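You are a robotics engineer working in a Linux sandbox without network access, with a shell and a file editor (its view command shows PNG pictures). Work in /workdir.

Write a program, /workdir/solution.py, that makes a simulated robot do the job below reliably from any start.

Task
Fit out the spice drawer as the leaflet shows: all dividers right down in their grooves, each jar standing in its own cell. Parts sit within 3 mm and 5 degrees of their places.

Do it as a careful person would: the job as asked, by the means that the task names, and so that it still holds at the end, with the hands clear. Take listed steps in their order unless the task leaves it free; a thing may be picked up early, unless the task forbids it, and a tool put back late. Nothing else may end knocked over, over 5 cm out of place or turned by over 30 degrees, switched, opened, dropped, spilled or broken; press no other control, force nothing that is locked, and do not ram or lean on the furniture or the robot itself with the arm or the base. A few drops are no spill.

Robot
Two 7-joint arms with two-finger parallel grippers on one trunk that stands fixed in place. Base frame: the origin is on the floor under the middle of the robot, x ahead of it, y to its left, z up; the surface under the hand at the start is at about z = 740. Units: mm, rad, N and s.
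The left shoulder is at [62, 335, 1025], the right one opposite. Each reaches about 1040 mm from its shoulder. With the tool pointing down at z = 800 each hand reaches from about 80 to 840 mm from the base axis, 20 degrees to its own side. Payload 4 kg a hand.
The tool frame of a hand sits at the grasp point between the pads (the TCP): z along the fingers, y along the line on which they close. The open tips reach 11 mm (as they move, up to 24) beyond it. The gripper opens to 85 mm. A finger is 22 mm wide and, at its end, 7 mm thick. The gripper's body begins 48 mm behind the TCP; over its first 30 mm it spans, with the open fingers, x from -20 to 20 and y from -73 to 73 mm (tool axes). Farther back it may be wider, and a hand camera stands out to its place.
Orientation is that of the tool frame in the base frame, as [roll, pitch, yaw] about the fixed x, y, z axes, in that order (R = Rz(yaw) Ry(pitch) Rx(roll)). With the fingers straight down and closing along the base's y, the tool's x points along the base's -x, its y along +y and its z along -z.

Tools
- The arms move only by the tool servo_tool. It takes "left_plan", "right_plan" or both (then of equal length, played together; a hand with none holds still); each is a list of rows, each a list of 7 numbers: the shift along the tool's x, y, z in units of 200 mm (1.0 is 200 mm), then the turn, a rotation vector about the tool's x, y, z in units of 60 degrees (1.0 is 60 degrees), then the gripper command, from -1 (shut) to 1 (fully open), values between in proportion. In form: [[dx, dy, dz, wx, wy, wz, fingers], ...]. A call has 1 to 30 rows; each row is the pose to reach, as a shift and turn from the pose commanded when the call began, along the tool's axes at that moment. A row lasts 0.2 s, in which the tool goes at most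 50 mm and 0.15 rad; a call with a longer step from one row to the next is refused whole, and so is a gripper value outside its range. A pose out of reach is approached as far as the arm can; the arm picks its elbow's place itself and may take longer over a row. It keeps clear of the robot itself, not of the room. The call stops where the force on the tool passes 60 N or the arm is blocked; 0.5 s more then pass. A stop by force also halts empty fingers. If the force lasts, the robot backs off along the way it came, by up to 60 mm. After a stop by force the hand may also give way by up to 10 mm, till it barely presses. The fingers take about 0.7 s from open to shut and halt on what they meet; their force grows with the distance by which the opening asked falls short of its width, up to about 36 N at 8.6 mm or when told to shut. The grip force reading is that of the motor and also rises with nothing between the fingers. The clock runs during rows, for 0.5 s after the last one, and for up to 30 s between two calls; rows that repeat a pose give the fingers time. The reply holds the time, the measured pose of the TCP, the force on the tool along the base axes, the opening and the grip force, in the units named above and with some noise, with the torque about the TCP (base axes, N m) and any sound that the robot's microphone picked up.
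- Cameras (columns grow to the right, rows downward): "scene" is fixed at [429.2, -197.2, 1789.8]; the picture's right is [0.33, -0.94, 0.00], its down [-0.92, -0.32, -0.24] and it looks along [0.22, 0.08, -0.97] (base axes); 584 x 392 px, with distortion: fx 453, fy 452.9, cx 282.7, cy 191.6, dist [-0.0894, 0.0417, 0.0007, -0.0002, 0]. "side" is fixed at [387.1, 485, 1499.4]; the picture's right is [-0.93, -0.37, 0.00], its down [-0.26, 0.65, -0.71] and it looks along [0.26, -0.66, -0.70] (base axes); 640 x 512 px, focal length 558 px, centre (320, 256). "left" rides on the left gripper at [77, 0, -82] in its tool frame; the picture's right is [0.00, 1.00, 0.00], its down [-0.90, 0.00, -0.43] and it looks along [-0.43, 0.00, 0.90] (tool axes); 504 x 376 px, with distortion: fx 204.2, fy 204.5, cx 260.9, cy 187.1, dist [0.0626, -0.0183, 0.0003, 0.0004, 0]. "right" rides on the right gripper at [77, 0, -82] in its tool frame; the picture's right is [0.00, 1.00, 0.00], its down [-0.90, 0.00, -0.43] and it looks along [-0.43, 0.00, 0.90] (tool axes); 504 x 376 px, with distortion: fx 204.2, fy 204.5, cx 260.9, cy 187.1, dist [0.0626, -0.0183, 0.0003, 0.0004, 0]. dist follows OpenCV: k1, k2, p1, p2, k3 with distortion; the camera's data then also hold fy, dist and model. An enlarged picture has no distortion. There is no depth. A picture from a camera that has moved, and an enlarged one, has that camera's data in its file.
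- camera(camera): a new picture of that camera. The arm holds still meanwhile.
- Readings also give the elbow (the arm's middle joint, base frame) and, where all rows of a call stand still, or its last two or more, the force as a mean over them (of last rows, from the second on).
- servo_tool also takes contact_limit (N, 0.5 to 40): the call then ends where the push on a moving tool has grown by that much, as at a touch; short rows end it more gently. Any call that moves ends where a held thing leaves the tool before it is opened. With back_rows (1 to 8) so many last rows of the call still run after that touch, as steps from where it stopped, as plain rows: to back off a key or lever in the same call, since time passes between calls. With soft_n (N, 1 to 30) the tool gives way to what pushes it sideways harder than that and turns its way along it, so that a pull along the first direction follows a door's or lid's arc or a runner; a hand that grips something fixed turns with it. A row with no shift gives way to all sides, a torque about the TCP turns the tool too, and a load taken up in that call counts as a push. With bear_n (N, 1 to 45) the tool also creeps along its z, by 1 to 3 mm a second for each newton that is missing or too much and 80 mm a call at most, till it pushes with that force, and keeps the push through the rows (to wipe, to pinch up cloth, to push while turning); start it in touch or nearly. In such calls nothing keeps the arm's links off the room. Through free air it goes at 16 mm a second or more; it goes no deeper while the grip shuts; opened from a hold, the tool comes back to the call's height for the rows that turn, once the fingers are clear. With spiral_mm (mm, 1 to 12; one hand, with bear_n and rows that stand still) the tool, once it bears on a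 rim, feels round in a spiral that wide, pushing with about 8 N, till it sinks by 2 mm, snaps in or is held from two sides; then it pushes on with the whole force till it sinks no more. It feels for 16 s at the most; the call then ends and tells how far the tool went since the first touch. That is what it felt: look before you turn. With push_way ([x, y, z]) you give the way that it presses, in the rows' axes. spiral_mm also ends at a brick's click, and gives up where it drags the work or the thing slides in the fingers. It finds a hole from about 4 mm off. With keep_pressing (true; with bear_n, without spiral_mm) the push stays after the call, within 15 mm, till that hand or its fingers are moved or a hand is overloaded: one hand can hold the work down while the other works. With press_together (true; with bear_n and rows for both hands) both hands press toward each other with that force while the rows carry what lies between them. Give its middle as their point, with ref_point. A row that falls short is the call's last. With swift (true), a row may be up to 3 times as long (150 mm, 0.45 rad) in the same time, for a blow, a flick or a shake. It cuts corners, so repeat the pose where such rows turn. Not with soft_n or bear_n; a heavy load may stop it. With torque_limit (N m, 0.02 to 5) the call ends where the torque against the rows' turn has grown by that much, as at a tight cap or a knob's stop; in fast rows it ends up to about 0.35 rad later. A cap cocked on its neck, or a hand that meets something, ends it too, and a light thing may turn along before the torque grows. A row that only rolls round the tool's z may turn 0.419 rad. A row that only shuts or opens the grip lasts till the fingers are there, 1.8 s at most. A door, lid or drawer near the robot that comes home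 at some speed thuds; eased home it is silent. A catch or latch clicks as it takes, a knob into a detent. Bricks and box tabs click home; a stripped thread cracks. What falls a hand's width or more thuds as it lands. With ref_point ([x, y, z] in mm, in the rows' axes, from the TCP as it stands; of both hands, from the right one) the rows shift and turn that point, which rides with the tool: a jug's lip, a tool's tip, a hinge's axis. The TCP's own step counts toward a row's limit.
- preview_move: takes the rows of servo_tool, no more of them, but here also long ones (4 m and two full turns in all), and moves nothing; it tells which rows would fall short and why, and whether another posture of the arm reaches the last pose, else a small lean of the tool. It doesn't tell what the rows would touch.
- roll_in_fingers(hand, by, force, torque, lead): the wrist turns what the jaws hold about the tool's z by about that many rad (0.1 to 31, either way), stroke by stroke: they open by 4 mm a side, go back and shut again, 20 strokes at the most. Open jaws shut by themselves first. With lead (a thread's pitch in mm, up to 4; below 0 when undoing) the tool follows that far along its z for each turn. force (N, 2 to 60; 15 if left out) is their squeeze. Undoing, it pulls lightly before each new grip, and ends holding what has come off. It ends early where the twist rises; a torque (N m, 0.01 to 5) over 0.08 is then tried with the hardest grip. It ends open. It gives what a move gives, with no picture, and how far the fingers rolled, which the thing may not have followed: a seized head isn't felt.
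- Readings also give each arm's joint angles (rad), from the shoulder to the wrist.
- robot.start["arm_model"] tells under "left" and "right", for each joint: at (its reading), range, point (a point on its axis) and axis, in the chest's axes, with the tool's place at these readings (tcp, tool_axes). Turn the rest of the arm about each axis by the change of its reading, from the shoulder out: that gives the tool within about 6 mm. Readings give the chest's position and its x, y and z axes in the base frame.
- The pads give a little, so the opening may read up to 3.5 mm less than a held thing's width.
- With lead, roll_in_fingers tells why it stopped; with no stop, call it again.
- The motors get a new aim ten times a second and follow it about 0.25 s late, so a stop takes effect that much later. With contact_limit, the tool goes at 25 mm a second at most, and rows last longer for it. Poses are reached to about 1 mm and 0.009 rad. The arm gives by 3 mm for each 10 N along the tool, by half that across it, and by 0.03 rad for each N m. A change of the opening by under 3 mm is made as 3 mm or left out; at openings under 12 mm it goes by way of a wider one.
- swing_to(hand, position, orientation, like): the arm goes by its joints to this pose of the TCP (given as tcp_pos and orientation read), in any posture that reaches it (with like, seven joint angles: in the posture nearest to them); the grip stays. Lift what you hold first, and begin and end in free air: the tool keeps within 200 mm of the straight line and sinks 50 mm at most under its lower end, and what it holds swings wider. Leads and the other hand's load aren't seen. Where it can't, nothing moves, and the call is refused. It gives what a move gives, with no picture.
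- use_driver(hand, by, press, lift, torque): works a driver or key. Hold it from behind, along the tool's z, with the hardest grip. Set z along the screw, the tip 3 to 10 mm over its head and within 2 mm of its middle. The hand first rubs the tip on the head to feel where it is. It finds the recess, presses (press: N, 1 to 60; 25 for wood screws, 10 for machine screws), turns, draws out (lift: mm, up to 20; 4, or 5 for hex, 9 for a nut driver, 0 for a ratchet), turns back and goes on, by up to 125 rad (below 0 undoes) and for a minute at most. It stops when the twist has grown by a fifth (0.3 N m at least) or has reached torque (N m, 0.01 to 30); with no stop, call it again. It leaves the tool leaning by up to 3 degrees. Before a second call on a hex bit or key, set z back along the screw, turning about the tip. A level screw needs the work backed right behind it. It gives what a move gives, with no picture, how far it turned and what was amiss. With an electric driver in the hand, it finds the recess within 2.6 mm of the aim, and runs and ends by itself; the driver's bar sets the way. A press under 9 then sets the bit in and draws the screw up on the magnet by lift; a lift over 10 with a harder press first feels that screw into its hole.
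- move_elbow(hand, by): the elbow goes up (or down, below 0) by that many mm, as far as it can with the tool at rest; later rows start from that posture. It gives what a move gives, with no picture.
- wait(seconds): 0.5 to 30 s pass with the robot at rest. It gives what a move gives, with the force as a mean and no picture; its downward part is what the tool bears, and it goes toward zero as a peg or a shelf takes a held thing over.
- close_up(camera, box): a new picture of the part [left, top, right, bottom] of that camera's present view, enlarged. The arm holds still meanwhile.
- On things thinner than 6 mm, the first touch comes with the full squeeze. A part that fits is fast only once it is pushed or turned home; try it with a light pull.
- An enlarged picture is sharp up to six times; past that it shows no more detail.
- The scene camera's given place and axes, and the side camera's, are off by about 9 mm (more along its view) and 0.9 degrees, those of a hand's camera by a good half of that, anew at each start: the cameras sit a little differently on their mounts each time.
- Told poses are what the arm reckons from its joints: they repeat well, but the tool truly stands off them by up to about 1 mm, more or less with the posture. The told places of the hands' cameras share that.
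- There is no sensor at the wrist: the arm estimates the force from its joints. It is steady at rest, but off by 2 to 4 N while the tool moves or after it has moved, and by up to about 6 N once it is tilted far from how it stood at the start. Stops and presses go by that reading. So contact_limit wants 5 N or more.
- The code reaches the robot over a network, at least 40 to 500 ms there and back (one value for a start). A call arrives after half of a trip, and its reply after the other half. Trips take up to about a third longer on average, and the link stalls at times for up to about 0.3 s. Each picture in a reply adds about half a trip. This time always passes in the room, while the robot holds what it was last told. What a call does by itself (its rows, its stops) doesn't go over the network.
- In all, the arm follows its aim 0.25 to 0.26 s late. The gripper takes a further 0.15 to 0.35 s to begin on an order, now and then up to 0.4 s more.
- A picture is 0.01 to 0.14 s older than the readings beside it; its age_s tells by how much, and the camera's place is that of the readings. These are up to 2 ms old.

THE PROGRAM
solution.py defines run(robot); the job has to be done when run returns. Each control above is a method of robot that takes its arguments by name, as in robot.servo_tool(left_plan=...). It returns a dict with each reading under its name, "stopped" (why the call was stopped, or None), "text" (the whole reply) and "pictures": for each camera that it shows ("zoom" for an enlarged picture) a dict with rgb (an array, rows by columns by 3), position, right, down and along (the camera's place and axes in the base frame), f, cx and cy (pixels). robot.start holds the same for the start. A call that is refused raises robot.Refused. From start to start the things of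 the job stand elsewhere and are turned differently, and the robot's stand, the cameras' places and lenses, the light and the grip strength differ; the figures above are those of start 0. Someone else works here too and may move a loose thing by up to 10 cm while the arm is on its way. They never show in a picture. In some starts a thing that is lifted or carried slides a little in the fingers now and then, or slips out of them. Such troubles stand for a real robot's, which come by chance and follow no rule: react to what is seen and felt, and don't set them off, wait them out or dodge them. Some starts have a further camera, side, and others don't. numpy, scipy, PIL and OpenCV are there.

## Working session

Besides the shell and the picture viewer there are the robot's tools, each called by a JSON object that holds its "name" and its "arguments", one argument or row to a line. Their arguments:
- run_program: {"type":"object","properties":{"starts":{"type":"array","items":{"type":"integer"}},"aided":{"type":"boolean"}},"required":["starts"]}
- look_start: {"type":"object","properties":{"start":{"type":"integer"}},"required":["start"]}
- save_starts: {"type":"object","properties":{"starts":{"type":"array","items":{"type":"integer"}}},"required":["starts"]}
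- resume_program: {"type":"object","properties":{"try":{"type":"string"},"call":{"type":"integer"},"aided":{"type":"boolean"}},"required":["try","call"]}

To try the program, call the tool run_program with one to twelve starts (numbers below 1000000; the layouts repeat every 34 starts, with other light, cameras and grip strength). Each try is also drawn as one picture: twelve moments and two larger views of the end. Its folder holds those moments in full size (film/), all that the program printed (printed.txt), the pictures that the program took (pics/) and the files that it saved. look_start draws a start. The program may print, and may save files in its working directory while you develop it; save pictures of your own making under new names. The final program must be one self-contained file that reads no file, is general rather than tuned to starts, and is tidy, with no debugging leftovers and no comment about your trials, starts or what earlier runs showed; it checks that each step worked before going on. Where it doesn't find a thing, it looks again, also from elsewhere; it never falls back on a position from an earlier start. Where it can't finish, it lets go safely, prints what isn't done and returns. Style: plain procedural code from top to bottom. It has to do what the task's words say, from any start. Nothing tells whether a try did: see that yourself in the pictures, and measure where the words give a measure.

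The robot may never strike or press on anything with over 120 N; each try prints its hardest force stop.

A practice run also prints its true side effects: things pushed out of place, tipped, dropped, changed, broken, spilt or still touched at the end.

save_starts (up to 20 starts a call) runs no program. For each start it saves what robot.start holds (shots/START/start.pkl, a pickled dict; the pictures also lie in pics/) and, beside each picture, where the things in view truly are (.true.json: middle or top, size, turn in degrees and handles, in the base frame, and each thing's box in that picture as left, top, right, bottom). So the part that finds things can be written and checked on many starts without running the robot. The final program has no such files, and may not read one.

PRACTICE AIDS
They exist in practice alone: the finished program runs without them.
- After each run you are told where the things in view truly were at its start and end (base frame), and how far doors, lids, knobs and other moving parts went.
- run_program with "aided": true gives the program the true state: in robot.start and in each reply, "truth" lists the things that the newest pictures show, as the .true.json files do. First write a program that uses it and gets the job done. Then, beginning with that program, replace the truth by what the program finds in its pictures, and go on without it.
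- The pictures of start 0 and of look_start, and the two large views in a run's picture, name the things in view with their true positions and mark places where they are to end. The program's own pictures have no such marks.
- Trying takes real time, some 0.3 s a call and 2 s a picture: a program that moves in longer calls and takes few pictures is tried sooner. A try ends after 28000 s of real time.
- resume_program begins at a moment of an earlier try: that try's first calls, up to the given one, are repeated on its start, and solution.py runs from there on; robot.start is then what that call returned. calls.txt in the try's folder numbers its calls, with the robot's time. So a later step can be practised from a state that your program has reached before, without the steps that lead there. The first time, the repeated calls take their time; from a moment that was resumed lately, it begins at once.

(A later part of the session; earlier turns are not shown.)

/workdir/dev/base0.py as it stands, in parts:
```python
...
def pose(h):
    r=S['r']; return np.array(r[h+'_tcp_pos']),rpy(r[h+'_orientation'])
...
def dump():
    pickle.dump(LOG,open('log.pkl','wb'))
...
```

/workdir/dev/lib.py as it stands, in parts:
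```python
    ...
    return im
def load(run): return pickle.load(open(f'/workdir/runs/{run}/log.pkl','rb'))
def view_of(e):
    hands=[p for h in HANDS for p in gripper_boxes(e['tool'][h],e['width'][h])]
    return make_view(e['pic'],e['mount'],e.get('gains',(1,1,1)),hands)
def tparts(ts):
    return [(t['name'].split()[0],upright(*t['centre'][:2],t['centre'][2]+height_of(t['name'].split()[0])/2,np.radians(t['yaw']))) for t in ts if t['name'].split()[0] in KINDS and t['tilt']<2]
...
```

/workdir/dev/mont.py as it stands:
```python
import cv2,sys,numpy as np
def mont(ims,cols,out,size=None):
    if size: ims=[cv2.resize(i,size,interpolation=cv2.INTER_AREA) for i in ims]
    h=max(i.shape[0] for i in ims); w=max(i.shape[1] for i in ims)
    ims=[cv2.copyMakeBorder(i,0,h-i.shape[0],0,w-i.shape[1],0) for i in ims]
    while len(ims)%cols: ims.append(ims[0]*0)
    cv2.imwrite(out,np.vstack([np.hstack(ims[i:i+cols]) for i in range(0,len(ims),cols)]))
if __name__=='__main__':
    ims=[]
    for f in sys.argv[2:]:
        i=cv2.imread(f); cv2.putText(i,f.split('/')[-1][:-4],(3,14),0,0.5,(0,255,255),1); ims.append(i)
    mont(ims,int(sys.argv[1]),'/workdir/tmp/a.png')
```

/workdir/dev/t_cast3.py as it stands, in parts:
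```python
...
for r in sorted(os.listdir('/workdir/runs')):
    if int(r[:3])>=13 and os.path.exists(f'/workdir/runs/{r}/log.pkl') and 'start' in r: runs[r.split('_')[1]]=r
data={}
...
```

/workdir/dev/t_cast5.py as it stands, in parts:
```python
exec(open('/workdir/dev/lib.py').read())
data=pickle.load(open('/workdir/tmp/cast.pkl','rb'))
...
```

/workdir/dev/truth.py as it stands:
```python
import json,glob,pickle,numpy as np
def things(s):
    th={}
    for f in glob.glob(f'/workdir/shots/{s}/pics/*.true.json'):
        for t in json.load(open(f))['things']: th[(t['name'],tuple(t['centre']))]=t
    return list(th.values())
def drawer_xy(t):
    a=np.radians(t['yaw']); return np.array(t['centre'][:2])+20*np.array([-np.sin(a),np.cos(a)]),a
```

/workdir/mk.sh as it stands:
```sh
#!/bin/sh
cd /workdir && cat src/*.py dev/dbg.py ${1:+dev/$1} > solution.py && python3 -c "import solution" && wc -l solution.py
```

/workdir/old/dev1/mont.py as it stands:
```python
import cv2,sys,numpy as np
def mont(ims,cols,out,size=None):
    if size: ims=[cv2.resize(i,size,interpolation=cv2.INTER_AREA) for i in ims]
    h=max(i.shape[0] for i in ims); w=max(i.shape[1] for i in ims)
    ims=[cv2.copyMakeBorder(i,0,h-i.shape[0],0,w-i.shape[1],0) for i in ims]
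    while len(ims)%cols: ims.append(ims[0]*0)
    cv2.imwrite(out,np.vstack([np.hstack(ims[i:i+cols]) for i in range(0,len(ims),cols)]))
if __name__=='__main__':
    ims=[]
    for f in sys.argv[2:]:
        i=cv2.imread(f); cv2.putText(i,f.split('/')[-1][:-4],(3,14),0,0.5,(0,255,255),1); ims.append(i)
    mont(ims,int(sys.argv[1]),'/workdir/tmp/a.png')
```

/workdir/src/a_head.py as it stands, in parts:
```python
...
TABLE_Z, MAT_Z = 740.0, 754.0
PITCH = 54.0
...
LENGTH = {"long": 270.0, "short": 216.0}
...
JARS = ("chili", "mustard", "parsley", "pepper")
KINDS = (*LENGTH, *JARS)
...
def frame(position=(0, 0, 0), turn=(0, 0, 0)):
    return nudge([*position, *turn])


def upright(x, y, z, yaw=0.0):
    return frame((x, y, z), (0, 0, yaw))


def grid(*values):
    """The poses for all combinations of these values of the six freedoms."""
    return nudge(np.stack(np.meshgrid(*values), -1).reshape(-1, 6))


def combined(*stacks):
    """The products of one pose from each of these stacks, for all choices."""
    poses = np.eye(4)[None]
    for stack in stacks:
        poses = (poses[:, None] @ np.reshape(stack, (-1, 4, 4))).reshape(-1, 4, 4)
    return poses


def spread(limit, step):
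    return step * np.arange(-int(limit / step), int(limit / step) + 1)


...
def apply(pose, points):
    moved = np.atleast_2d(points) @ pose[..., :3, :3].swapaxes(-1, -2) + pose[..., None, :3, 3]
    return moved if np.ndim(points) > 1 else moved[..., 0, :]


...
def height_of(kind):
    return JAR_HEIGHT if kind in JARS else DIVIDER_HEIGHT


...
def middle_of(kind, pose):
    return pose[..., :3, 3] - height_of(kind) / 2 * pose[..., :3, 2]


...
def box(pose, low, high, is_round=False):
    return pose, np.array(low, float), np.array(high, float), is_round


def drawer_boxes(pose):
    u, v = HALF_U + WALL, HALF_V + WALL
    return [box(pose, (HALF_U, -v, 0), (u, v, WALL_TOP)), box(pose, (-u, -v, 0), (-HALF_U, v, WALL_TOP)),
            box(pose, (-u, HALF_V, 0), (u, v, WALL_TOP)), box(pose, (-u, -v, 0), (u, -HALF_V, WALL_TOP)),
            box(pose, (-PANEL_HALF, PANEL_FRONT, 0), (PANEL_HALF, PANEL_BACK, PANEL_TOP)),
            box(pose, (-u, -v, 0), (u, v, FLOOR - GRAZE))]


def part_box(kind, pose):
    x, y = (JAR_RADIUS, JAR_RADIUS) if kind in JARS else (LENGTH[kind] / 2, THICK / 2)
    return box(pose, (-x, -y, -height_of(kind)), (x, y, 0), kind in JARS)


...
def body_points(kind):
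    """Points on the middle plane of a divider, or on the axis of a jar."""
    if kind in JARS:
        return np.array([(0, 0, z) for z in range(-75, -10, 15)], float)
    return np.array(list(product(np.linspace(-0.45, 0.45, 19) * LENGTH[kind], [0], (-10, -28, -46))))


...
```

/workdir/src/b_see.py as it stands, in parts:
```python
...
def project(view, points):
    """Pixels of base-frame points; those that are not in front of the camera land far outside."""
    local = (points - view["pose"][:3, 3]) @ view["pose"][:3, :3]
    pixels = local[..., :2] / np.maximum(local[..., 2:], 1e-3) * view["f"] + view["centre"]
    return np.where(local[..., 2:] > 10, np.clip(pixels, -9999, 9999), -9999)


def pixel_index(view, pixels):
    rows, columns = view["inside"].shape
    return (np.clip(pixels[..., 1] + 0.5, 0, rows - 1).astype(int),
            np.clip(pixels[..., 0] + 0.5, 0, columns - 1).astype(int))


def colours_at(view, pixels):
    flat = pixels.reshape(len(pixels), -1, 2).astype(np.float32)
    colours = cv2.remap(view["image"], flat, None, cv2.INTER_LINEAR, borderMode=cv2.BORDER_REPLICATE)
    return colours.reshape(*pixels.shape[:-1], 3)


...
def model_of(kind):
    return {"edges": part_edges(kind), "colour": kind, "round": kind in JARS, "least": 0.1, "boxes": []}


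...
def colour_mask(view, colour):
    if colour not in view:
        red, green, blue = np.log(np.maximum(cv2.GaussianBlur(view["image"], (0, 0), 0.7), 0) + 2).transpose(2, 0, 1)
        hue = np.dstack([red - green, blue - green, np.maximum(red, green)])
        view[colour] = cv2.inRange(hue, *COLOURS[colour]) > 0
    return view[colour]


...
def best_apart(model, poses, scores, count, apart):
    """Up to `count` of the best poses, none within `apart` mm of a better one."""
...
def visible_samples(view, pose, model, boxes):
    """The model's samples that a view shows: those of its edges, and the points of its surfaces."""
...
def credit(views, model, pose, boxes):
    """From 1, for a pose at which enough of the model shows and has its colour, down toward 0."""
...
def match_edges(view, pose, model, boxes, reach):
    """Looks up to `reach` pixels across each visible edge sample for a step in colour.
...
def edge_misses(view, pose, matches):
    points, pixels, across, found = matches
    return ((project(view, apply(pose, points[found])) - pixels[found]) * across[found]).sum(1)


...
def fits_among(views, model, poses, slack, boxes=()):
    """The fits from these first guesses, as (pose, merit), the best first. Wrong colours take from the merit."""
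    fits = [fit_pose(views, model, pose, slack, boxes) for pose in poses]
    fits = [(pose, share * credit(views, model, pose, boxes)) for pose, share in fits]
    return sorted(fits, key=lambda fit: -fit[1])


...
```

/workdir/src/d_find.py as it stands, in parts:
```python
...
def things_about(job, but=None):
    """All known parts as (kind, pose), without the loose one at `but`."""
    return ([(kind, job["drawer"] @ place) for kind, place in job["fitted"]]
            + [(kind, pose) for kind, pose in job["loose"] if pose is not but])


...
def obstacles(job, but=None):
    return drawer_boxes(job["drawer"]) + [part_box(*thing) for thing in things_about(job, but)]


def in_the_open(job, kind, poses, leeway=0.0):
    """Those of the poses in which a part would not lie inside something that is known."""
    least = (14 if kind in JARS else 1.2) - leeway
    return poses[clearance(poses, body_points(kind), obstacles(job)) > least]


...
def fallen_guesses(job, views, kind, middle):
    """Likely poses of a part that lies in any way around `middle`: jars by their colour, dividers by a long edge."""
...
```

View /workdir/tmp/a.png

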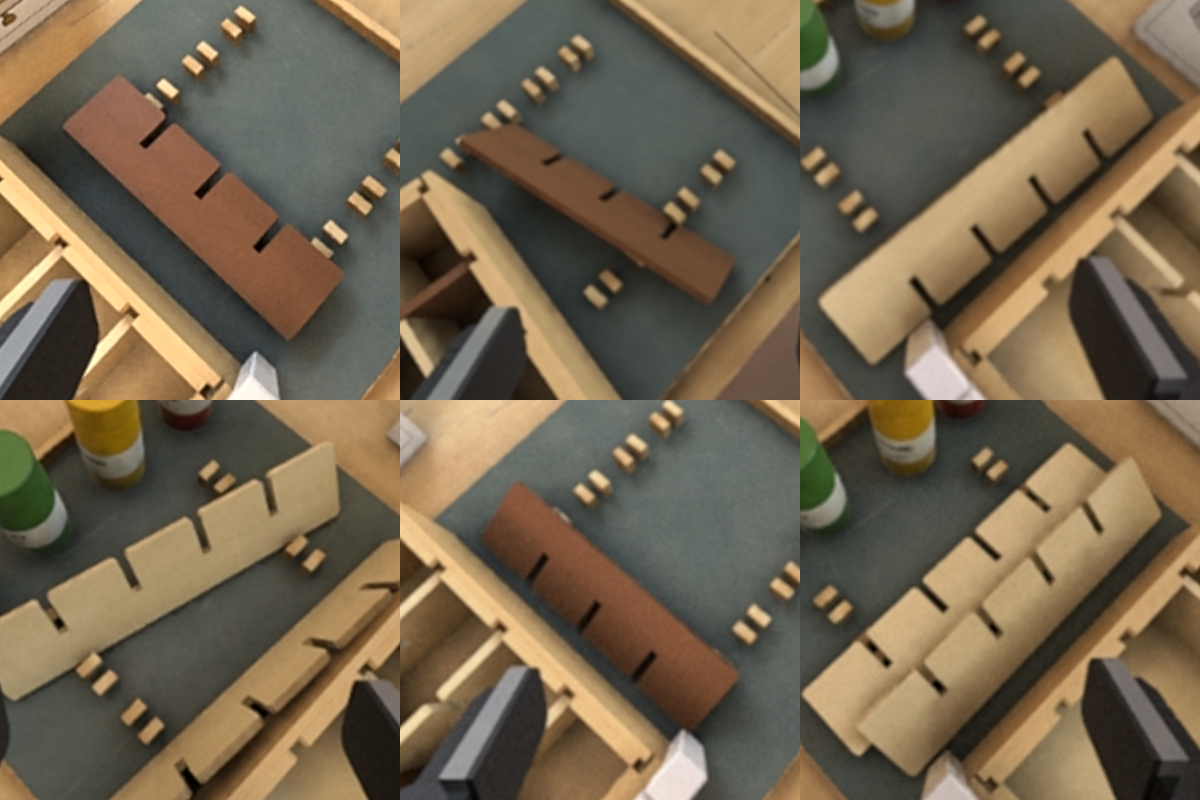

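```bash
cd /workdir; f() { grep -E "^(Setback|TROUBLE|  found (long|short)|     not (long|short)|==|missing|  close)" runs/025_start$1/printed.txt | sed 's/, /,/g' | awk -v a=$2 -v b=$3 '/^TROUBLE/{t=$2} t>=a && t<b' | cut -c1-120; }; echo 58; f 58 1349 1465; echo 61;  f 61 939 1061; echo 58b; f 58 588 709; echo 64; grep -B12 -A3 "CHANGED pepper" runs/025_start64/printed.txt | head -18 | cut -c1-175
```

```text
58
TROUBLE 1349.0 after short
     not short [468.2,-7.8,816.7,0.4,1.9,90.3] 0.61 true [0.9,-198.3,10.2] tilt 0
     not short [654.8,-315.3,807.0,0.8,0.9,-0.2] 0.43 true [-3.3,21.8,-8.4] tilt 90
     not short [771.6,-109.3,846.8,49.6,49.1,81.5] 0.7 true [-3.6,-0.4,-88.4] tilt 0
     not short [722.0,-109.9,820.9,-87.5,-89.8,54.1] 0.69 true [-3.5,-0.7,88.3] tilt 0
     not short [609.6,-53.9,833.2,-69.8,68.4,-69.5] 0.65 true [7.2,39.6,85.1] tilt 0
  found short [675.5,55.2,755.5,-60.4,-0.4,0.7] 0.75 true [-10.4,-63.6,-6.2] tilt 0
     not short [474.4,93.0,756.9,16.7,19.3,89.7] 0.69 true [-104.2,-160.9,133.6] tilt 0
     not short [675.4,54.3,754.6,-41.9,-0.4,0.8] 0.67 true [-10.3,-71.1,17.1] tilt 0
missing []
Setback: no short part can be taken to its place.
61
TROUBLE 939.9 held long
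     not long [499.2,267.1,811.8,-1.6,-0.5,88.4] 0.46 true [-39.1,-161.9,-19.2] tilt 111
     not short [692.4,210.2,807.2,-1.4,-1.0,-1.6] 0.44 true [-28.4,-369.4,-5.9] tilt 0
     not long [818.9,-221.8,807.8,1.3,0.7,-90.8] 0.47 true [-260.2,-84.8,9.0] tilt 0
  found short [652.0,-244.6,810.2,-0.3,0.2,-1.5] 0.91 true [0.1,-0.3,-0.2] tilt 0
  found short [653.1,-201.6,810.3,0.2,0.0,-1.5] 0.86 true [-0.1,-0.5,-0.3] tilt 0
  found short [654.0,-158.7,810.7,0.3,-0.0,-1.5] 0.85 true [0.0,-0.5,-0.7] tilt 0
  found short [650.8,-287.4,810.4,-0.2,0.1,-1.5] 0.83 true [0.2,-0.5,-0.4] tilt 0
  found long [742.6,40.6,819.9,52.9,51.6,77.3] 0.81 true [-0.7,-22.2,13.9] tilt 0
     not long [742.6,40.4,819.9,53.0,51.7,77.3] 0.8 true [-0.5,-22.2,13.9] tilt 0
     not long [744.3,41.0,815.3,72.4,70.6,66.8] 0.77 true [-1.2,-21.6,22.9] tilt 0
missing []
Setback: no long part can be taken to its place.
58b
TROUBLE 588.1 held long
     not long [807.3,44.7,807.7,-1.5,1.3,-89.4] 0.51 true [130.7,-86.3,11.4] tilt 0
     not long [818.0,-324.7,809.1,1.6,1.6,90.6] 0.54 true [238.7,93.0,9.5] tilt 0
  found short [649.0,-374.3,810.1,-0.1,-0.0,0.4] 0.93 true [-2.0,0.3,-0.1] tilt 0
  found short [648.9,-331.1,810.1,0.2,-0.1,0.4] 0.93 true [-2.0,0.1,-0.1] tilt 0
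  found short [648.6,-288.0,810.2,0.2,-0.1,0.4] 0.92 true [-2.6,-0.0,-0.2] tilt 0
  found short [649.1,-417.3,810.0,-0.2,-0.1,0.5] 0.9 true [-1.2,0.4,-0.0] tilt 0
  found long [727.7,-82.6,821.1,54.1,54.5,78.2] 0.74 true [-4.4,-23.5,13.2] tilt 0
     not long [834.7,-146.4,860.7,41.9,41.9,83.9] 0.72 true [60.8,12.3,-101.8] tilt 0
     not long [675.3,-81.8,801.7,-83.1,-84.1,59.1] 0.7 true [-5.7,23.0,-13.3] tilt 0
missing []
Setback: no long part can be taken to its place.
64
  found short [396.5, 141.9, 752.3, -41.6, -13.7, -73.3] 0.77 true [246.3, 154.1, -20.7] tilt 0
     not short [406.5, 141.9, 755.4, -18.3, 17.1, -87.2] 0.76 true [212.5, 160.8, 135.2] tilt 0
     not short [400.7, 141.7, 760.2, -43.1, -15.6, -72.3] 0.75 true [238.4, 152.4, -37.7] tilt 0
missing []
== short left cost 87.27 tips [-78.0, 0.0, -16.0] hlc [-56.0, 50.0, -34.0]
   mv r 1824.5 [390.6, -496.2, 1107.0] hlc [59, 49, 0] err [0.3, -0.2, -0.2] [3, 5, 1] F [0.5, -2.2, -2.9] w 85.1 q [1.2, -0.9, 1.5, 1.7, 0.1, 1.3, 1.3]   
   mv l 1830.7 [540.0, -146.7, 963.7] hlc [0, 23, 0] err [-0.5, -0.8, 0.8] [0, -2, -4] F [1.8, 0.5, -1.2] w 85.1 q [0.8, 0.8, -0.4, 1.0, 0.7, 1.2, -1.2]   
   pic 197 left pick short
  drawer 0.97 vs last [0.1, 0.4, -1.3, 0.1, -0.1, -0.1] vs true [0.3, -0.1, -1.7, 0.1, -0.1, 0.3]
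   mv r 1837.3 [399.9, -620.0, 1050.0] hlc [-17, 6, 0] err [-0.1, 0.0, 0.0] [0, 1, -3] F [1.9, 0.3, -1.1] w 85.1 q [-0.8, 0.3, -0.1, 1.5, -0.0, 1.2, 0.4] swing  
   mv r 1838.6 [399.9, -619.9, 1050.0] hlc [-17, 6, 0] err [-0.1, 0.1, 0.0] [-1, 3, 5] F [2.3, -0.5, -1.5] w 85.1 q [-0.8, 0.3, -0.1, 1.5, -0.0, 1.2, 0.4]   
   mv l 1843.8 [411.3, 217.7, 813.0] hlc [-56, 51, -34] err [-0.3, -0.6, -0.1] [0, 5, 1] F [1.3, 1.4, -0.5] w 86.1 q [-0.6, 1.0, -0.4, 2.0, 2.4, -0.9, -0.9]   
   !CHANGED pepper jar [307.0, 143.0, 688.0] yaw -49.0 tilt 109 [644.0, 732.0] from [456.0, 202.0, 799.0]
   !CHANGED pepper jar [137.0, 106.0, 97.0] yaw -9.0 tilt 170 [48.0, 146.0] from [307.0, 143.0, 688.0]
   pic 198 left pick short
  close short [397.5, 143.0, 754.0, -41.6, -13.3, -72.5] 0.24 true [248.2, 150.1, -22.8] tilt 0
Setback: the short part is not where it was.
TROUBLE 1843.8 pick short
```

```bash
cd /workdir; grep -B9 "^Setback: the .* hand did not" runs/025_start66/printed.txt | cut -c1-330 | grep -v "pic \|drawer "; echo; grep -B7 "^Setback: the .* hand did not" runs/025_start64/printed.txt | cut -c1-170 | grep -v "pic \|drawer "
```

```text
   mv r 828.9 [398.7, -619.8, 1051.6] hlc [-17, 5, 0] err [-1.3, 0.2, 1.6] [-1, -6, 3] F [0.5, -1.0, 0.5] w 85.1 q [-0.2, 0.3, 0.8, 1.5, -0.3, 1.3, 0.7]   
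   mv l 833.5 [700.6, 153.3, 846.3] hlc [-99, 14, 34] err [-0.7, 0.1, -0.3] [-6, 1, -2] F [0.3, 0.1, -2.8] w 85.1 q [-0.2, 0.8, -0.6, 1.7, 1.1, 0.2, 0.5]   
  close short [759.8, 173.6, 756.8, 28.7, -23.6, -85.8] 0.84 true [443.4, -122.2, 164.3] tilt 0
   mv l 835.8 [701.1, 153.6, 845.7] hlc [-99, 14, 34] err [-0.2, 0.4, -0.9] [-8, 1, -2] F [-0.3, 0.6, -2.3] w 17.3 q [-0.2, 0.8, -0.5, 1.7, 1.1, 0.2, 0.5]   
   mv l 837.6 [730.9, 151.4, 799.8] hlc [-99, 14, 34] err [-0.1, 1.0, -0.8] [-8, 0, 0] F [-1.2, 0.4, -2.9] w 17.3 q [-0.1, 0.9, -0.5, 1.6, 1.1, 0.1, 0.5]   
  close short [760.4, 173.6, 756.5, 28.7, -23.6, -85.8] 0.73 true [443.5, -122.2, 164.9] tilt 0
   mv l 839.8 [742.6, 151.2, 783.8] hlc [-99, 14, 34] err [-19.3, 0.5, 29.4] [-8, -3, -1] F [0.0, 1.3, 1.2] w 17.3 q [-0.1, 1.0, -0.5, 1.5, 1.1, 0.1, 0.5] 10 stopped in row 4 (left hand): the force on the tool changed by as much 
Setback: the left hand did not get through its move (stopped in row 4 (left hand): the force on the tool changed by as much as was asked; the commanded pose now lies on the row's line, as far along as the tool got).
--
   mv r 984.6 [468.3, -365.1, 845.3] hlc [-82, 14, -23] err [-0.7, 0.0, 0.3] [1, 0, 4] F [1.1, -0.6, 1.2] w 16.7 q [0.4, 0.8, 0.6, 1.6, -0.1, 1.2, -1.4]   
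   mv r 986.5 [449.4, -361.9, 801.7] hlc [-82, 14, -21] err [2.2, 0.8, 6.9] [19, 3, 13] F [0.0, 0.9, 15.5] w 16.4 q [0.4, 0.8, 0.5, 1.7, -0.1, 1.1, -1.4]   
   mv r 987.3 [449.6, -362.1, 801.4] hlc [-82, 13, -21] err [2.4, 0.6, 6.6] [24, -4, 1] F [1.0, 3.2, 29.3] w 15.1 q [0.4, 0.8, 0.5, 1.7, -0.1, 1.0, -1.4]   
   mv r 988.1 [449.2, -362.1, 800.9] hlc [-82, 13, -21] err [2.0, 0.6, 6.1] [24, 0, 1] F [-0.3, 4.8, 43.9] w 14.4 q [0.4, 0.8, 0.5, 1.7, -0.1, 1.0, -1.4]   
   !CHANGED short divider [599.0, -364.0, 786.0] yaw 1.0 tilt 3 [753.0, 818.0] from [600.0, -364.0, 782.0]
   mv r 989.0 [448.3, -363.1, 800.6] hlc [-82, 14, -21] err [1.1, -0.4, 5.8] [22, 2, 9] F [-1.1, 5.6, 56.3] w 13.7 q [0.4, 0.8, 0.5, 1.7, -0.1, 1.0, -1.4]   
  close short [426.3, -284.5, 750.3, 17.2, 17.2, 91.5] 0.75 true [-1.1, -149.8, 121.8] tilt 0
   mv r 990.1 [450.1, -362.8, 800.7] hlc [-83, 14, -19] err [22.7, 0.4, 57.1] [49, 4, 16] F [1.2, 1.5, 7.7] w 16.7 q [0.4, 0.8, 0.5, 1.7, -0.1, 1.0, -1.4] 10 stopped in row 1 (right hand): the force on the tool passed its limit  {'stops so far': '1, the hardest at 70 N'}
Setback: the right hand did not get through its move (stopped in row 1 (right hand): the force on the tool passed its limit at 70 N (the readings are from after the stop); the commanded pose is now the measured one).
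--
   mv r 1128.8 [508.2, -273.2, 920.7] hlc [3, 11, -3] err [-0.1, -0.0, -0.6] [-1, 2, 5] F [0.4, 0.4, 1.2] w 85.1 q [-0.2, 0.4, -0.6, 1.9, 0.5, 0.8, -0.5]   {'stops so far': '1, the hardest at 70 N'}
  close short [596.0, -276.7, 804.2, -3.2, -1.0, 2.8] 0.98 true [3.6, -0.2, 5.7] tilt 0
   mv r 1131.3 [508.7, -272.9, 921.0] hlc [3, 11, -3] err [0.4, 0.3, -0.3] [-2, 4, -2] F [0.8, -0.2, 0.9] w 17.3 q [-0.2, 0.4, -0.6, 1.9, 0.5, 0.8, -0.5]   {'stops so far': '1, the hardest at 70 N'}
   mv r 1133.1 [511.6, -277.9, 864.6] hlc [3, 11, -3] err [-0.4, -0.5, -1.0] [-2, 1, 0] F [1.3, -0.3, 0.9] w 17.3 q [-0.2, 0.5, -0.5, 1.9, 0.6, 0.6, -0.6]   {'stops so far': '1, the hardest at 70 N'}
  close short [596.2, -275.6, 805.1, -3.2, -1.0, 2.9] 0.98 true [3.3, -1.3, 4.7] tilt 0
   mv r 1136.3 [513.2, -281.0, 817.1] hlc [3, 11, -3] err [0.8, -1.6, 5.4] [2, 0, 0] F [0.1, -1.1, 1.3] w 17.3 q [-0.1, 0.6, -0.4, 2.0, 0.6, 0.5, -0.7] 10 stopped in row 6 (right hand): the force on the tool changed by as muc {'stops so far': '1, the hardest at 70 N'}
Setback: the right hand did not get through its move (stopped in row 6 (right hand): the force on the tool changed by as much as was asked; the commanded pose now lies on the row's line, as far along as the tool got).

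  close short [583.4, -354.6, 810.7, 9.7, 0.1, 1.3] 0.98 true [0.7, -0.4, -1.0] tilt 9
   mv r 866.3 [608.9, -372.1, 911.1] hlc [-1, 14, 10] err [-0.1, -0.5, -0.8] [1, -7, 7] F [-0.8, -0.2, -2.4] w 16.6 q [-0.1, 0.6, 0.2, 1.6, -0.4, 0.8, 0.5]   
   mv r 868.2 [607.7, -362.4, 857.2] hlc [-1, 14, 10] err [-0.6, -0.2, -1.2] [1, -8, 5] F [1.3, -2.3, -0.4] w 16.6 q [-0.1, 0.6, 0.1, 1.7, -0.5, 0.7, 0.5]   
  close short [582.8, -354.6, 811.2, 9.7, 0.1, 1.3] 0.98 true [1.3, -0.4, -1.5] tilt 9
   mv r 871.8 [608.1, -349.4, 813.3] hlc [-1, 15, 11] err [0.6, 3.5, 8.6] [10, -4, 3] F [1.6, 1.8, 0.4] w 17.6 q [-0.1, 0.7, 0.1, 1.7, -0.5, 0.5, 0.6] 10 stopped in row 6
Setback: the right hand did not get through its move (stopped in row 6 (right hand): the force on the tool changed by as much as was asked; the commanded pose now lies on
--
   mv r 1448.3 [555.9, -372.1, 911.4] hlc [-1, 15, 10] err [0.9, -0.1, 0.3] [0, -2, 4] F [0.9, -1.2, -0.6] w 17.3 q [-0.1, 0.4, 0.2, 1.8, -0.5, 0.7, 0.6]   
   mv r 1450.3 [555.3, -363.3, 855.9] hlc [-1, 15, 10] err [1.0, -0.4, -0.3] [0, -2, 5] F [1.1, -0.2, -2.0] w 17.3 q [-0.1, 0.5, 0.1, 1.9, -0.5, 0.6, 0.7]   
  close short [583.2, -354.2, 808.0, 9.4, -0.1, 1.3] 0.95 true [0.9, -0.1, 1.6] tilt 9
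   mv r 1453.8 [555.5, -353.4, 813.5] hlc [-1, 15, 10] err [1.6, 0.4, 12.0] [9, 1, 3] F [2.5, 3.1, -0.1] w 17.6 q [-0.2, 0.6, 0.0, 1.9, -0.6, 0.4, 0.7] 10 stopped in row 
   !CHANGED short divider [584.0, -351.0, 782.0] yaw 1.0 tilt 10 [754.0, 810.0] from [584.0, -347.0, 782.0]
   !CHANGED short divider [595.0, -326.0, 775.0] yaw 1.0 tilt 48 [754.0, 796.0] from [595.0, -330.0, 778.0]
Setback: the right hand did not get through its move (stopped in row 6 (right hand): the force on the tool changed by as much as was asked; the commanded pose now lies on
```

```bash
cd /workdir; cat > dev/t_set.py <<'E'
# builds tmp/sets/*.pkl: view triples with truth, after drops
exec(open('/workdir/dev/lib.py').read())
import os
os.makedirs('/workdir/tmp/sets',exist_ok=True)
n=0
for r in sorted(os.listdir('/workdir/runs')):
    if not r[:3].isdigit() or int(r[:3])<int(sys.argv[1]) or not os.path.exists(f'/workdir/runs/{r}/log.pkl'): continue
    try: L=load(r)
    except Exception: continue
    i=0; seen=set()
    while i+2<len(L):
        es=L[i:i+3]
        if all(e['tag'] in('survey','drop') and e['camera']==es[0]['camera']!='scene' and e['truth'] for e in es) and not (i+3<len(L) and L[i+3]['camera']==es[0]['camera'] and L[i+3]['tag']==es[0]['tag'] and L[i-1]['camera']!=es[0]['camera'] and 'dist' not in es[0]['pic']) and all(e['pic'].get('dist') is not None for e in es):
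            ts={}
            for e in L[max(0,i-3):i+3]:
                if e['tag'] in ('survey','drop') and e['truth']:
                    for t in e['truth']:
                        if not any(u['name']==t['name'] and np.linalg.norm(np.subtract(u['centre'],t['centre']))<3 for u in ts.values()): ts[(t['name'],tuple(t['centre']))]=t
            ts=list(ts.values())
            vs=[view_of(e) for e in es]
            # where the views meet
            e=es[2]; tool=e['tool'][e['camera']]; mid=apply(tool,np.array([77-300*np.sin(.2),0,-82+300*np.cos(.2)]))
            astray=[t for t in ts if t['name'].split()[0] in KINDS and t['tilt']>3]
            key=(tuple(np.round(mid[:2]/100)),tuple(sorted(tuple(np.round(np.array(t['centre'])/4)) for t in astray)))
            if astray and key not in seen:
                seen.add(key); pickle.dump(dict(es=es,ts=ts,mid=mid),open(f'/workdir/tmp/sets/{r}_{i}.pkl','wb')); n+=1
            i+=3
        else: i+=1
print(n)
E
OMP_NUM_THREADS=1 python3 dev/t_set.py 0; ls tmp/sets | cut -d_ -f1 | uniq -c
```

```text
107
      3 014
      9 015
     13 016
     13 018
      3 021
      3 024
     63 025
```

```bash
cd /workdir; grep -ho '"name": "spice drawer kit board"[^}]*' shots/{0,1,2,3}/pics/000_scene.true.json | cut -c1-150; python3 - <<'E'
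import sys; sys.path.insert(0,'dev'); from ed import *
sub('src/a_head.py','''[0], (-10, -28, -46))))''','''[0], (-3, -28, -53))))''')
sub('src/a_head.py','''def part_box(kind, pose):''','''def ground_boxes(middle):
    """The table, and as much of the mat as is sure to lie around the drawer."""
    return [box(np.eye(4), (-3000, -3000, 0), (3000, 3000, TABLE_Z - 2)),
            box(upright(*middle[:2], 0), (-100, -340, 0), (100, 340, MAT_Z - 2))]


def part_box(kind, pose):''')
sub('src/d_find.py','''body_points(kind), obstacles(job)) > least]''','''body_points(kind), obstacles(job) + ground_boxes(job["home"][:3, 3])) > least]''')
E
cat > dev/t_cand.py <<'E'
exec(open('/workdir/dev/lib.py').read())
import os
os.makedirs('/workdir/tmp/cands',exist_ok=True)
def job_of(S):
    e=S['es'][0]; vs=[view_of(x) for x in S['es']]
    job=dict(drawer=e['drawer'],home=e['drawer'],fitted=e['fitted'],loose=[],truth=S['ts'],failed=[])
    for k,p in tparts(S['ts']):
        if all(np.linalg.norm(p[:3,3]-q[:3,3])>8 for _,q in things_about(job)) and p[2,3]<MAT_Z+height_of(k)+3: job['loose'].append((k,p))
    return job,vs
def label(S,kind,pose):
    c=middle_of(kind,pose); tilt=np.degrees(np.arccos(np.clip(pose[2,2],-1,1))); best='F'
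    for t in S['ts']:
        if t['name'].startswith(kind) and t['tilt']>3:
            d=np.linalg.norm(t['centre']-c)
            if d<5 and abs(t['tilt']-tilt)<7: return 'T'
            if d<30: best='N'
    return best
if __name__=='__main__':
  for f in sorted(os.listdir('/workdir/tmp/sets'))[int(sys.argv[1])::2]:
    if os.path.exists('/workdir/tmp/cands/'+f): continue
    S=pickle.load(open('/workdir/tmp/sets/'+f,'rb')); job,vs=job_of(S); out={}
    kinds={t['name'].split()[0] for t in S['ts'] if t['name'].split()[0] in KINDS and t['tilt']>3}
    for kind in kinds:
        t0=time.time(); model, flip = model_of(kind), frame((0, 0, -height_of(kind)), (np.pi, 0, 0))
        shifts = grid(spread(PITCH, PITCH) if kind in LENGTH else 0, 0, 0, 0, 0, 0)
        poses = combined(fallen_guesses(job, vs, kind, S['mid']), shifts, [np.eye(4), flip])
        slack = (4, 4, 3, 0.06, 0.06 if kind in JARS else 0.02, 0.03)
        fits = fits_among(vs, model, in_the_open(job, kind, poses, 3), slack, obstacles(job))
        fits=[(p,m) for p,m in fits if m>0.3 and len(in_the_open(job,kind,p[None]))]
        out[kind]=fits; near=[t for t in S['ts'] if t['name'].startswith(kind) and t['tilt']>3 and np.linalg.norm((t['centre']-S['mid'])[:2])<230]
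        b={l:max([m for p,m in fits if label(S,kind,p)==l],default=0) for l in 'TNF'}
        print(f[:-4],kind,'near',[t['tilt'] for t in near],' '.join(f'{l}{m:.2f}' for l,m in b.items()),round(time.time()-t0),flush=True)
    pickle.dump(out,open('/workdir/tmp/cands/'+f,'wb'))
E
export OMP_NUM_THREADS=1; (python3 dev/t_cand.py 0 > tmp/c0.txt 2>&1 & python3 dev/t_cand.py 1 > tmp/c1.txt 2>&1; wait); sort tmp/c0.txt tmp/c1.txt | sed 's/_start/_/'
```

```text
"name": "spice drawer kit board", "centre": [648.0, -163.0, 754.0], "size": [800.0, 330.0, 28.0], "yaw": -87.0, "tilt": 0, "foot_top_z": [740.0, 768.0
"name": "spice drawer kit board", "centre": [699.0, -100.0, 754.0], "size": [800.0, 330.0, 28.0], "yaw": -89.0, "tilt": 0, "foot_top_z": [740.0, 768.0
Still running in the background as job /tmp/bash_jobs.1000/26514d2f1966 (pid 8246).
```

```bash
cd /workdir; cat /tmp/bash_jobs.1000/26514d2f1966/rc 2>/dev/null; pgrep -af t_cand; ls tmp/cands | wc -l; ls tmp/sets | wc -l; wc -l tmp/c0.txt tmp/c1.txt; tail -n 3 tmp/c0.txt tmp/c1.txt; tail -n 4 solution.py
```

```text
67
107
  35 tmp/c0.txt
  32 tmp/c1.txt
  67 total
==> tmp/c0.txt <==
025_start60_27 long near [] T0.00 N0.00 F0.58 41
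025_start60_43 long near [] T0.00 N0.00 F0.00 32
025_start60_51 long near [14] T0.91 N0.87 F0.72 37

==> tmp/c1.txt <==
025_start59_149 short near [46] T0.97 N0.71 F0.74 34
025_start59_50 long near [] T0.00 N0.00 F0.62 39
025_start60_24 long near [90] T0.83 N0.54 F0.64 37

INJECT = {"long": 0.7, "short": 0.6}
SALT = 1
MAX_SETBACKS = 4
```

```bash
cd /workdir; ./mk.sh plain.py; for i in $(seq 56); do pgrep -f t_cand.py >/dev/null || break; sleep 10; done; wc -l tmp/c0.txt tmp/c1.txt
```

```text
1750 solution.py
  52 tmp/c0.txt
  47 tmp/c1.txt
  99 total
```

```bash
cd /workdir; for i in $(seq 50); do pgrep -f "dev/t_cand.py [01]" >/dev/null || break; sleep 10; done; sort tmp/c0.txt tmp/c1.txt | sed 's/_start/_/; s/ near//' | awk '{$NF=""; print}' | paste - - | column -t -s$'\t'
```

```text
bash: column: command not found
```

```bash
cd /workdir; sort tmp/c0.txt tmp/c1.txt | sed 's/_start/_/; s/ near//; s/0\././g' | awk '{$NF=""; print}' | paste -d'|' - - 
```

```text
014_37_32 long [] T.00 N.00 F.63 |014_37_35 long [] T.00 N.00 F.63 
014_37_38 long [90] T.94 N.71 F.78 |015_30_62 short [] T.00 N.00 F.85 
015_30_65 short [] T.00 N.00 F.73 |015_30_68 short [90] T.87 N.00 F.71 
015_31_100 mustard [90] T.93 N.67 F.46 |015_31_103 mustard [] T.00 N.00 F.00 
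015_31_106 mustard [] T.89 N.62 F.47 |015_39_30 long [] T.00 N.00 F.61 
015_39_33 long [] T.00 N.00 F.59 |015_39_36 long [95] T.99 N.82 F.82 
016_31_160 pepper [] T.00 N.00 F.36 |016_31_163 pepper [] T.00 N.00 F.37 
016_31_168 pepper [] T.00 N.00 F.47 |016_31_184 pepper [] T.00 N.00 F.33 
016_31_187 pepper [] T.00 N.00 F.35 |016_31_190 pepper [] T.00 N.00 F.50 
016_31_193 pepper [] T.00 N.00 F.38 |016_31_21 long [] T.00 N.00 F.74 
016_31_24 long [] T.00 N.00 F.67 |016_31_29 long [93] T.87 N.71 F.78 
016_37_113 parsley [90] T.87 N.57 F.00 |016_37_116 parsley [] T.00 N.00 F.00 
016_37_121 parsley [] T.00 N.00 F.00 |018_15_23 long [] T.00 N.00 F.66 
018_15_26 long [] T.00 N.00 F.65 |018_15_31 long [15] T.84 N.81 F.68 
018_33_126 chili [90] T.84 N.68 F.50 |018_33_129 chili [] T.00 N.00 F.00 
018_33_134 chili [] T.00 N.00 F.57 |018_56_123 chili [] T.00 N.00 F.49 
018_56_126 chili [] T.00 N.00 F.00 |018_56_131 chili [] T.00 N.00 F.30 
018_56_134 chili [] T.00 N.00 F.00 |018_56_137 chili [] T.00 N.00 F.00 
018_56_140 chili [] T.00 N.00 F.00 |018_56_143 chili [] T.00 N.00 F.00 
021_49_135 pepper [] T.00 N.00 F.00 |021_49_138 pepper [90] T.89 N.57 F.58 
021_49_143 pepper [90] T.89 N.43 F.41 |024_69_34 long [58, 9] T.80 N.74 F.68 
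024_69_37 long [] T.00 N.00 F.52 |024_69_42 long [] T.00 N.00 F.70 
025_58_162 short [] T.00 N.00 F.00 |025_58_165 short [90] T.86 N.66 F.62 
025_58_170 short [90] T.00 N.00 F.00 |025_58_199 short [] T.00 N.00 F.69 
025_58_38 long [90] T.59 N.00 F.62 |025_58_41 long [] T.00 N.00 F.64 
025_58_46 long [90] T.89 N.61 F.73 |025_58_68 long [] T.00 N.00 F.64 
025_58_71 long [] T.00 N.00 F.70 |025_58_76 long [14] T.86 N.86 F.72 
025_59_118 short [] T.00 N.00 F.64 |025_59_121 short [4, 46] T.88 N.70 F.58 
025_59_126 short [4, 46] T.00 N.00 F.00 |025_59_141 short [] T.00 N.00 F.64 
025_59_144 short [46] T.87 N.68 F.55 |025_59_149 short [46] T.97 N.71 F.74 
025_59_47 long [] T.00 N.00 F.67 |025_59_50 long [] T.00 N.00 F.62 
025_59_55 long [89] T.93 N.69 F.73 |025_60_24 long [90] T.83 N.54 F.64 
025_60_27 long [] T.00 N.00 F.58 |025_60_32 long [90] T.00 N.00 F.00 
025_60_43 long [] T.00 N.00 F.00 |025_60_46 long [] T.00 N.00 F.62 
025_60_51 long [14] T.91 N.87 F.72 |025_61_116 long [111] T.89 N.72 F.69 
025_61_119 long [] T.00 N.00 F.56 |025_61_124 long [111] T.00 N.00 F.70 
025_61_132 long [] T.00 N.00 F.59 |025_61_22 long [5, 99] T.87 N.70 F.71 
025_61_25 long [] T.00 N.00 F.54 |025_61_30 long [99] T.00 N.00 F.66 
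025_61_66 long [107] T.87 N.73 F.70 |025_61_69 long [] T.00 N.00 F.51 
025_61_74 long [107] T.00 N.00 F.71 |025_61_85 long [] T.00 N.00 F.65 
025_61_88 long [] T.00 N.00 F.57 |025_61_93 long [90] T.88 N.68 F.69 
025_63_26 long [20] T.86 N.79 F.68 |025_63_29 long [] T.00 N.00 F.60 
025_63_34 long [20] T.00 N.00 F.58 |025_63_52 long [20, 40] T.88 N.81 F.71 
025_63_55 long [] T.00 N.00 F.65 |025_63_60 long [20] T.00 N.00 F.69 
025_64_186 short [] T.00 N.00 F.61 |025_64_189 short [66] T.87 N.71 F.63 
025_64_194 short [66] T.00 N.00 F.43 |025_64_201 pepper [] T.00 N.00 F.32 
025_64_201 short [] T.00 N.00 F.62 |025_64_204 pepper [] T.00 N.00 F.37 
025_64_204 short [66] T.83 N.68 F.62 |025_64_209 pepper [] T.00 N.00 F.41 
025_64_209 short [66] T.00 N.00 F.00 |025_64_212 pepper [] T.00 N.00 F.31 
025_64_212 short [] T.00 N.00 F.42 |025_64_215 pepper [] T.00 N.00 F.39 
025_64_215 short [] T.00 N.00 F.64 |025_64_218 pepper [] T.00 N.00 F.34 
025_64_218 short [] T.00 N.00 F.00 |025_64_221 pepper [] T.00 N.00 F.40 
025_64_221 short [66] T.88 N.73 F.59 |025_64_77 short [] T.00 N.00 F.70 
025_64_80 short [9, 37] T.86 N.73 F.69 |025_64_85 short [9, 37] T.00 N.00 F.70 
025_65_22 long [57, 9] T.88 N.81 F.67 |025_65_25 long [] T.00 N.00 F.65 
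025_65_30 long [57] T.00 N.00 F.73 |025_65_89 long [90, 58] T.73 N.61 F.58 
025_65_92 long [] T.00 N.00 F.67 |025_65_97 long [90, 58] T.00 N.00 F.72 
```

```bash
cd /workdir; cat > dev/t_feat.py <<'E'
__name__='x'
exec(open('/workdir/dev/t_cand.py').read())
rows=[]
for f in sorted(os.listdir('/workdir/tmp/cands')):
    S=pickle.load(open('/workdir/tmp/sets/'+f,'rb')); job,vs=job_of(S); C=pickle.load(open('/workdir/tmp/cands/'+f,'rb'))
    boxes=obstacles(job)
    for kind,fits in C.items():
        if kind in JARS or not fits: continue
        m=model_of(kind); ps=np.array([p for p,_ in fits]); ms=np.array([x for _,x in fits])
        for p in best_apart(m,ps,ms,8,4):
            merit=max(x for q,x in fits if np.allclose(q,p))
            if merit<0.5: continue
            vis=fac=ag=0; hits=[]; even=[]; cross=[0,0]; per=[]
            for v in vs:
                ed,pts=visible_samples(v,p,m,boxes); fac+=len(visible_samples(v,p,m,[])[0]); vis+=len(ed)
                mt=match_edges(v,p,m,boxes,2); ok=np.zeros(len(ed),bool)
                if len(ed): ok[np.flatnonzero(mt[3])[np.abs(edge_misses(v,p,mt))<.9]]=True
                ag+=ok.sum(); per.append(ok.mean() if len(ed)>20 else np.nan)
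                if len(ed): c=np.abs(ed[:,1,2])>.5; cross[0]+=ok[c].sum(); cross[1]+=c.sum()
                if len(pts):
                    px=project(v,apply(p,pts)); hits+=list(colour_mask(v,kind)[pixel_index(v,px)])
                    face=np.abs(pts[:,1])>1
                    if face.sum()>3:
                        b=np.log(colours_at(v,px[face]).sum(1).clip(1)); even+=list(np.abs(b-np.median(b))<0.12)
            rows.append((f,kind,label(S,kind,p),merit,ag/max(vis,1),vis/3/len(m['edges']),vis/max(fac,1),np.mean(hits) if hits else 0,np.mean(even) if even else 0,len(even),cross[0]/(cross[1]+1),cross[1],np.nanmin(per+[1]),p[2,2]))
pickle.dump(rows,open('/workdir/tmp/feat.pkl','wb'))
names='merit share shown unhid colour even nface cross ncross minview up'.split()
for l in 'TNF':
    X=np.array([r[3:] for r in rows if r[2]==l and r[3]>0.66],float); print(l,len(X))
    for k,n in enumerate(names): print('   ',n,np.percentile(X[:,k],[0,5,25,50,75,95,100]))
E
OMP_NUM_THREADS=1 python3 dev/t_feat.py
```

```text
T 47
    merit [0.66 0.69 0.75 0.86 0.88 0.93 0.99]
    share [0.67 0.69 0.75 0.85 0.88 0.93 0.98]
    shown [0.29 0.33 0.37 0.41 0.43 0.47 0.48]
    unhid [0.88 0.96 1.   1.   1.   1.   1.  ]
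    colour [0.91 0.96 1.   1.   1.   1.   1.  ]
    even [0.05 0.19 0.76 0.81 0.97 1.   1.  ]
    nface [ 57.   65.2  96.   98.  102.  102.  102. ]
    cross [0.36 0.44 0.62 0.94 0.98 0.99 0.99]
    ncross [ 60.   87.6 126.  136.  144.  156.  156. ]
    minview [0.45 0.63 0.7  0.77 0.83 0.89 0.95]
    up [-0.34 -0.25 -0.02  0.01  0.69  0.97  0.99]
N 51
    merit [0.66 0.67 0.68 0.71 0.79 0.84 0.87]
    share [0.66 0.67 0.68 0.71 0.79 0.84 0.87]
    shown [0.29 0.29 0.36 0.4  0.43 0.46 0.47]
    unhid [0.89 0.98 1.   1.   1.   1.   1.  ]
    colour [0.86 0.9  0.96 0.99 1.   1.   1.  ]
    even [0.05 0.19 0.55 0.7  0.89 1.   1.  ]
    nface [ 34.  34.  68.  98. 101. 102. 102.]
    cross [0.13 0.19 0.29 0.43 0.58 0.62 0.73]
    ncross [ 48.  48.  96. 132. 140. 144. 156.]
    minview [0.44 0.51 0.61 0.64 0.69 0.81 0.85]
    up [-0.99 -0.97 -0.92 -0.52  0.02  0.6   0.96]
F 91
    merit [0.66 0.66 0.67 0.69 0.72 0.81 0.85]
    share [0.59 0.66 0.68 0.69 0.72 0.81 0.85]
    shown [0.12 0.15 0.21 0.28 0.35 0.41 0.44]
    unhid [0.38 0.67 0.96 1.   1.   1.   1.  ]
    colour [0.74 0.8  0.92 0.97 0.99 1.   1.  ]
    even [0.   0.   0.54 0.81 0.9  1.   1.  ]
    nface [  0.    2.5  22.5  43.   91.   99.  102. ]
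    cross [0.   0.24 0.39 0.49 0.58 0.69 0.8 ]
    ncross [  0.  16.  44.  72. 116. 132. 144.]
    minview [0.32 0.44 0.54 0.6  0.64 0.73 0.79]
    up [-0.99 -0.96 -0.78 -0.05  0.89  0.96  0.99]
```

```bash
cd /workdir; cat > dev/t_feat2.py <<'E'
__name__='x'
exec(open('/workdir/dev/t_cand.py').read())
def feats(vs,kind,p,boxes):
    m=model_of(kind); cnt=np.zeros((3,2))
    for v in vs:
        ed=visible_samples(v,p,m,boxes)[0]
        if not len(ed): continue
        mt=match_edges(v,p,m,boxes,2); ok=np.zeros(len(ed),bool); ok[np.flatnonzero(mt[3])[np.abs(edge_misses(v,p,mt))<.9]]=True
        g=np.abs(ed[:,1]).argmax(1)
        for a in range(3): cnt[a]+=ok[g==a].sum(),(g==a).sum()
    return np.r_[cnt[:,0]/(cnt[:,1]+1),cnt[:,1].sum()/len(vs)/len(m['edges']),credit(vs,m,p,boxes)]
def new(f): return (f[0]+f[2])/2*min(1,f[3]/0.3)*f[4]
if sys.argv[1]=='fall':
  T=[];F=[];N=[]
  for f in sorted(os.listdir('/workdir/tmp/cands')):
    S=pickle.load(open('/workdir/tmp/sets/'+f,'rb')); job,vs=job_of(S); C=pickle.load(open('/workdir/tmp/cands/'+f,'rb')); boxes=obstacles(job)
    for kind,fits in C.items():
        if kind in JARS or not fits: continue
        ps=np.array([p for p,_ in fits]); ms=np.array([x for _,x in fits]); b={'T':[],'N':[],'F':[]}
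        for p in best_apart(model_of(kind),ps,ms,14,1.5):
            x=feats(vs,kind,p,boxes); b[label(S,kind,p)].append((new(x)-0.25*(p[2,2]<-.5),f[:-4],x))
        for l,o in zip('TFN',(T,F,N)):
            if b[l]: o.append(max(b[l],key=lambda z:z[0]))
  print('T',np.sort([t[0] for t in T])); print('F',np.sort([t[0] for t in F])[-20:]); print('N',np.sort([t[0] for t in N])[-20:])
  for t in sorted(T,key=lambda z:z[0])[:5]: print('T',t)
  for t in sorted(F,key=lambda z:-z[0])[:5]: print('F',t)
else:
  out={'long':[],'short':[]}
  for r in sorted(glob.glob('/workdir/runs/02[0145]_*')):
    L=load(r.split('/')[-1]); idx=[i for i,e in enumerate(L) if e['tag']=='survey'][:6]; e=L[idx[-1]+1]
    for k,p in e['loose']:
        if k in LENGTH:
            vs=[view_of(L[i]) for i in (idx[:3] if p[1,3]>L[idx[0]]['drawer'][1,3] else idx[3:])]
            x=feats(vs,k,p,drawer_boxes(L[idx[0]]['drawer'])+[part_box(a,b) for a,b in e['loose'] if b is not p])
            y=feats(vs,k,p,drawer_boxes(L[idx[0]]['drawer']))
            out[k].append(np.r_[x,new(x),new(y)])
  for k,x in out.items(): print(k,len(x),'along,y,cross,shown,credit,new,new-unhidden'); print(np.percentile(x,[0,5,50,100],axis=0))
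E
export OMP_NUM_THREADS=1; python3 dev/t_feat2.py fall > tmp/f1.txt 2>&1 & python3 dev/t_feat2.py stand > tmp/f2.txt 2>&1; wait; cat tmp/f1.txt tmp/f2.txt | sed 's/np.float64//; s/array//' | cut -c1-200
```

```text
T [0.48 0.79 0.83 0.85 0.86 0.87 0.88 0.88 0.89 0.89 0.89 0.9  0.9  0.9  0.91 0.91 0.91 0.92 0.92 0.92 0.95 0.96 0.97 0.97 0.98 0.98 0.99 0.99]
F [0.63 0.63 0.64 0.64 0.64 0.65 0.65 0.65 0.66 0.66 0.67 0.67 0.69 0.7  0.71 0.71 0.72 0.72 0.76 0.78]
N [0.57 0.59 0.59 0.6  0.6  0.62 0.63 0.64 0.65 0.65 0.65 0.67 0.67 0.67 0.68 0.69 0.71 0.72 0.73 0.79]
T ((0.47632290107335046), '025_start58_38', ([0.94, 0.75, 0.56, 0.26, 0.72]))
T ((0.7933399712357562), '025_start65_89', ([0.64, 0.62, 0.95, 0.41, 1.  ]))
T ((0.832294640344176), '025_start60_24', ([0.8 , 0.81, 0.87, 0.35, 1.  ]))
T ((0.8480603448275862), '015_start30_68', ([0.94, 0.43, 0.76, 0.33, 1.  ]))
T ((0.8572309273054199), '025_start64_80', ([0.74, 0.21, 0.98, 0.35, 1.  ]))
F ((0.7784253209442821), '015_start39_36', ([0.9 , 0.81, 0.66, 0.35, 1.  ]))
F ((0.764033174539402), '014_start37_38', ([0.87, 0.57, 0.66, 0.39, 1.  ]))
F ((0.7242769744160178), '025_start63_52', ([0.87, 0.36, 0.58, 0.39, 1.  ]))
F ((0.719945832605277), '025_start58_76', ([0.87, 0.51, 0.57, 0.37, 1.  ]))
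F ((0.7074733096085409), '018_start15_31', ([0.81, 0.34, 0.6 , 0.44, 1.  ]))
long 89 along,y,cross,shown,credit,new,new-unhidden
[[0.9  0.19 0.65 0.36 0.88 0.78 0.78]
 [0.94 0.26 0.69 0.36 0.96 0.81 0.79]
 [0.97 0.36 0.82 0.4  1.   0.89 0.88]
 [0.99 0.7  0.93 0.48 1.   0.95 0.94]]
short 120 along,y,cross,shown,credit,new,new-unhidden
[[0.84 0.   0.55 0.31 0.99 0.74 0.74]
 [0.89 0.05 0.71 0.35 1.   0.82 0.82]
 [0.94 0.47 0.87 0.4  1.   0.9  0.9 ]
 [0.98 0.79 0.97 0.43 1.   0.96 0.96]]
```

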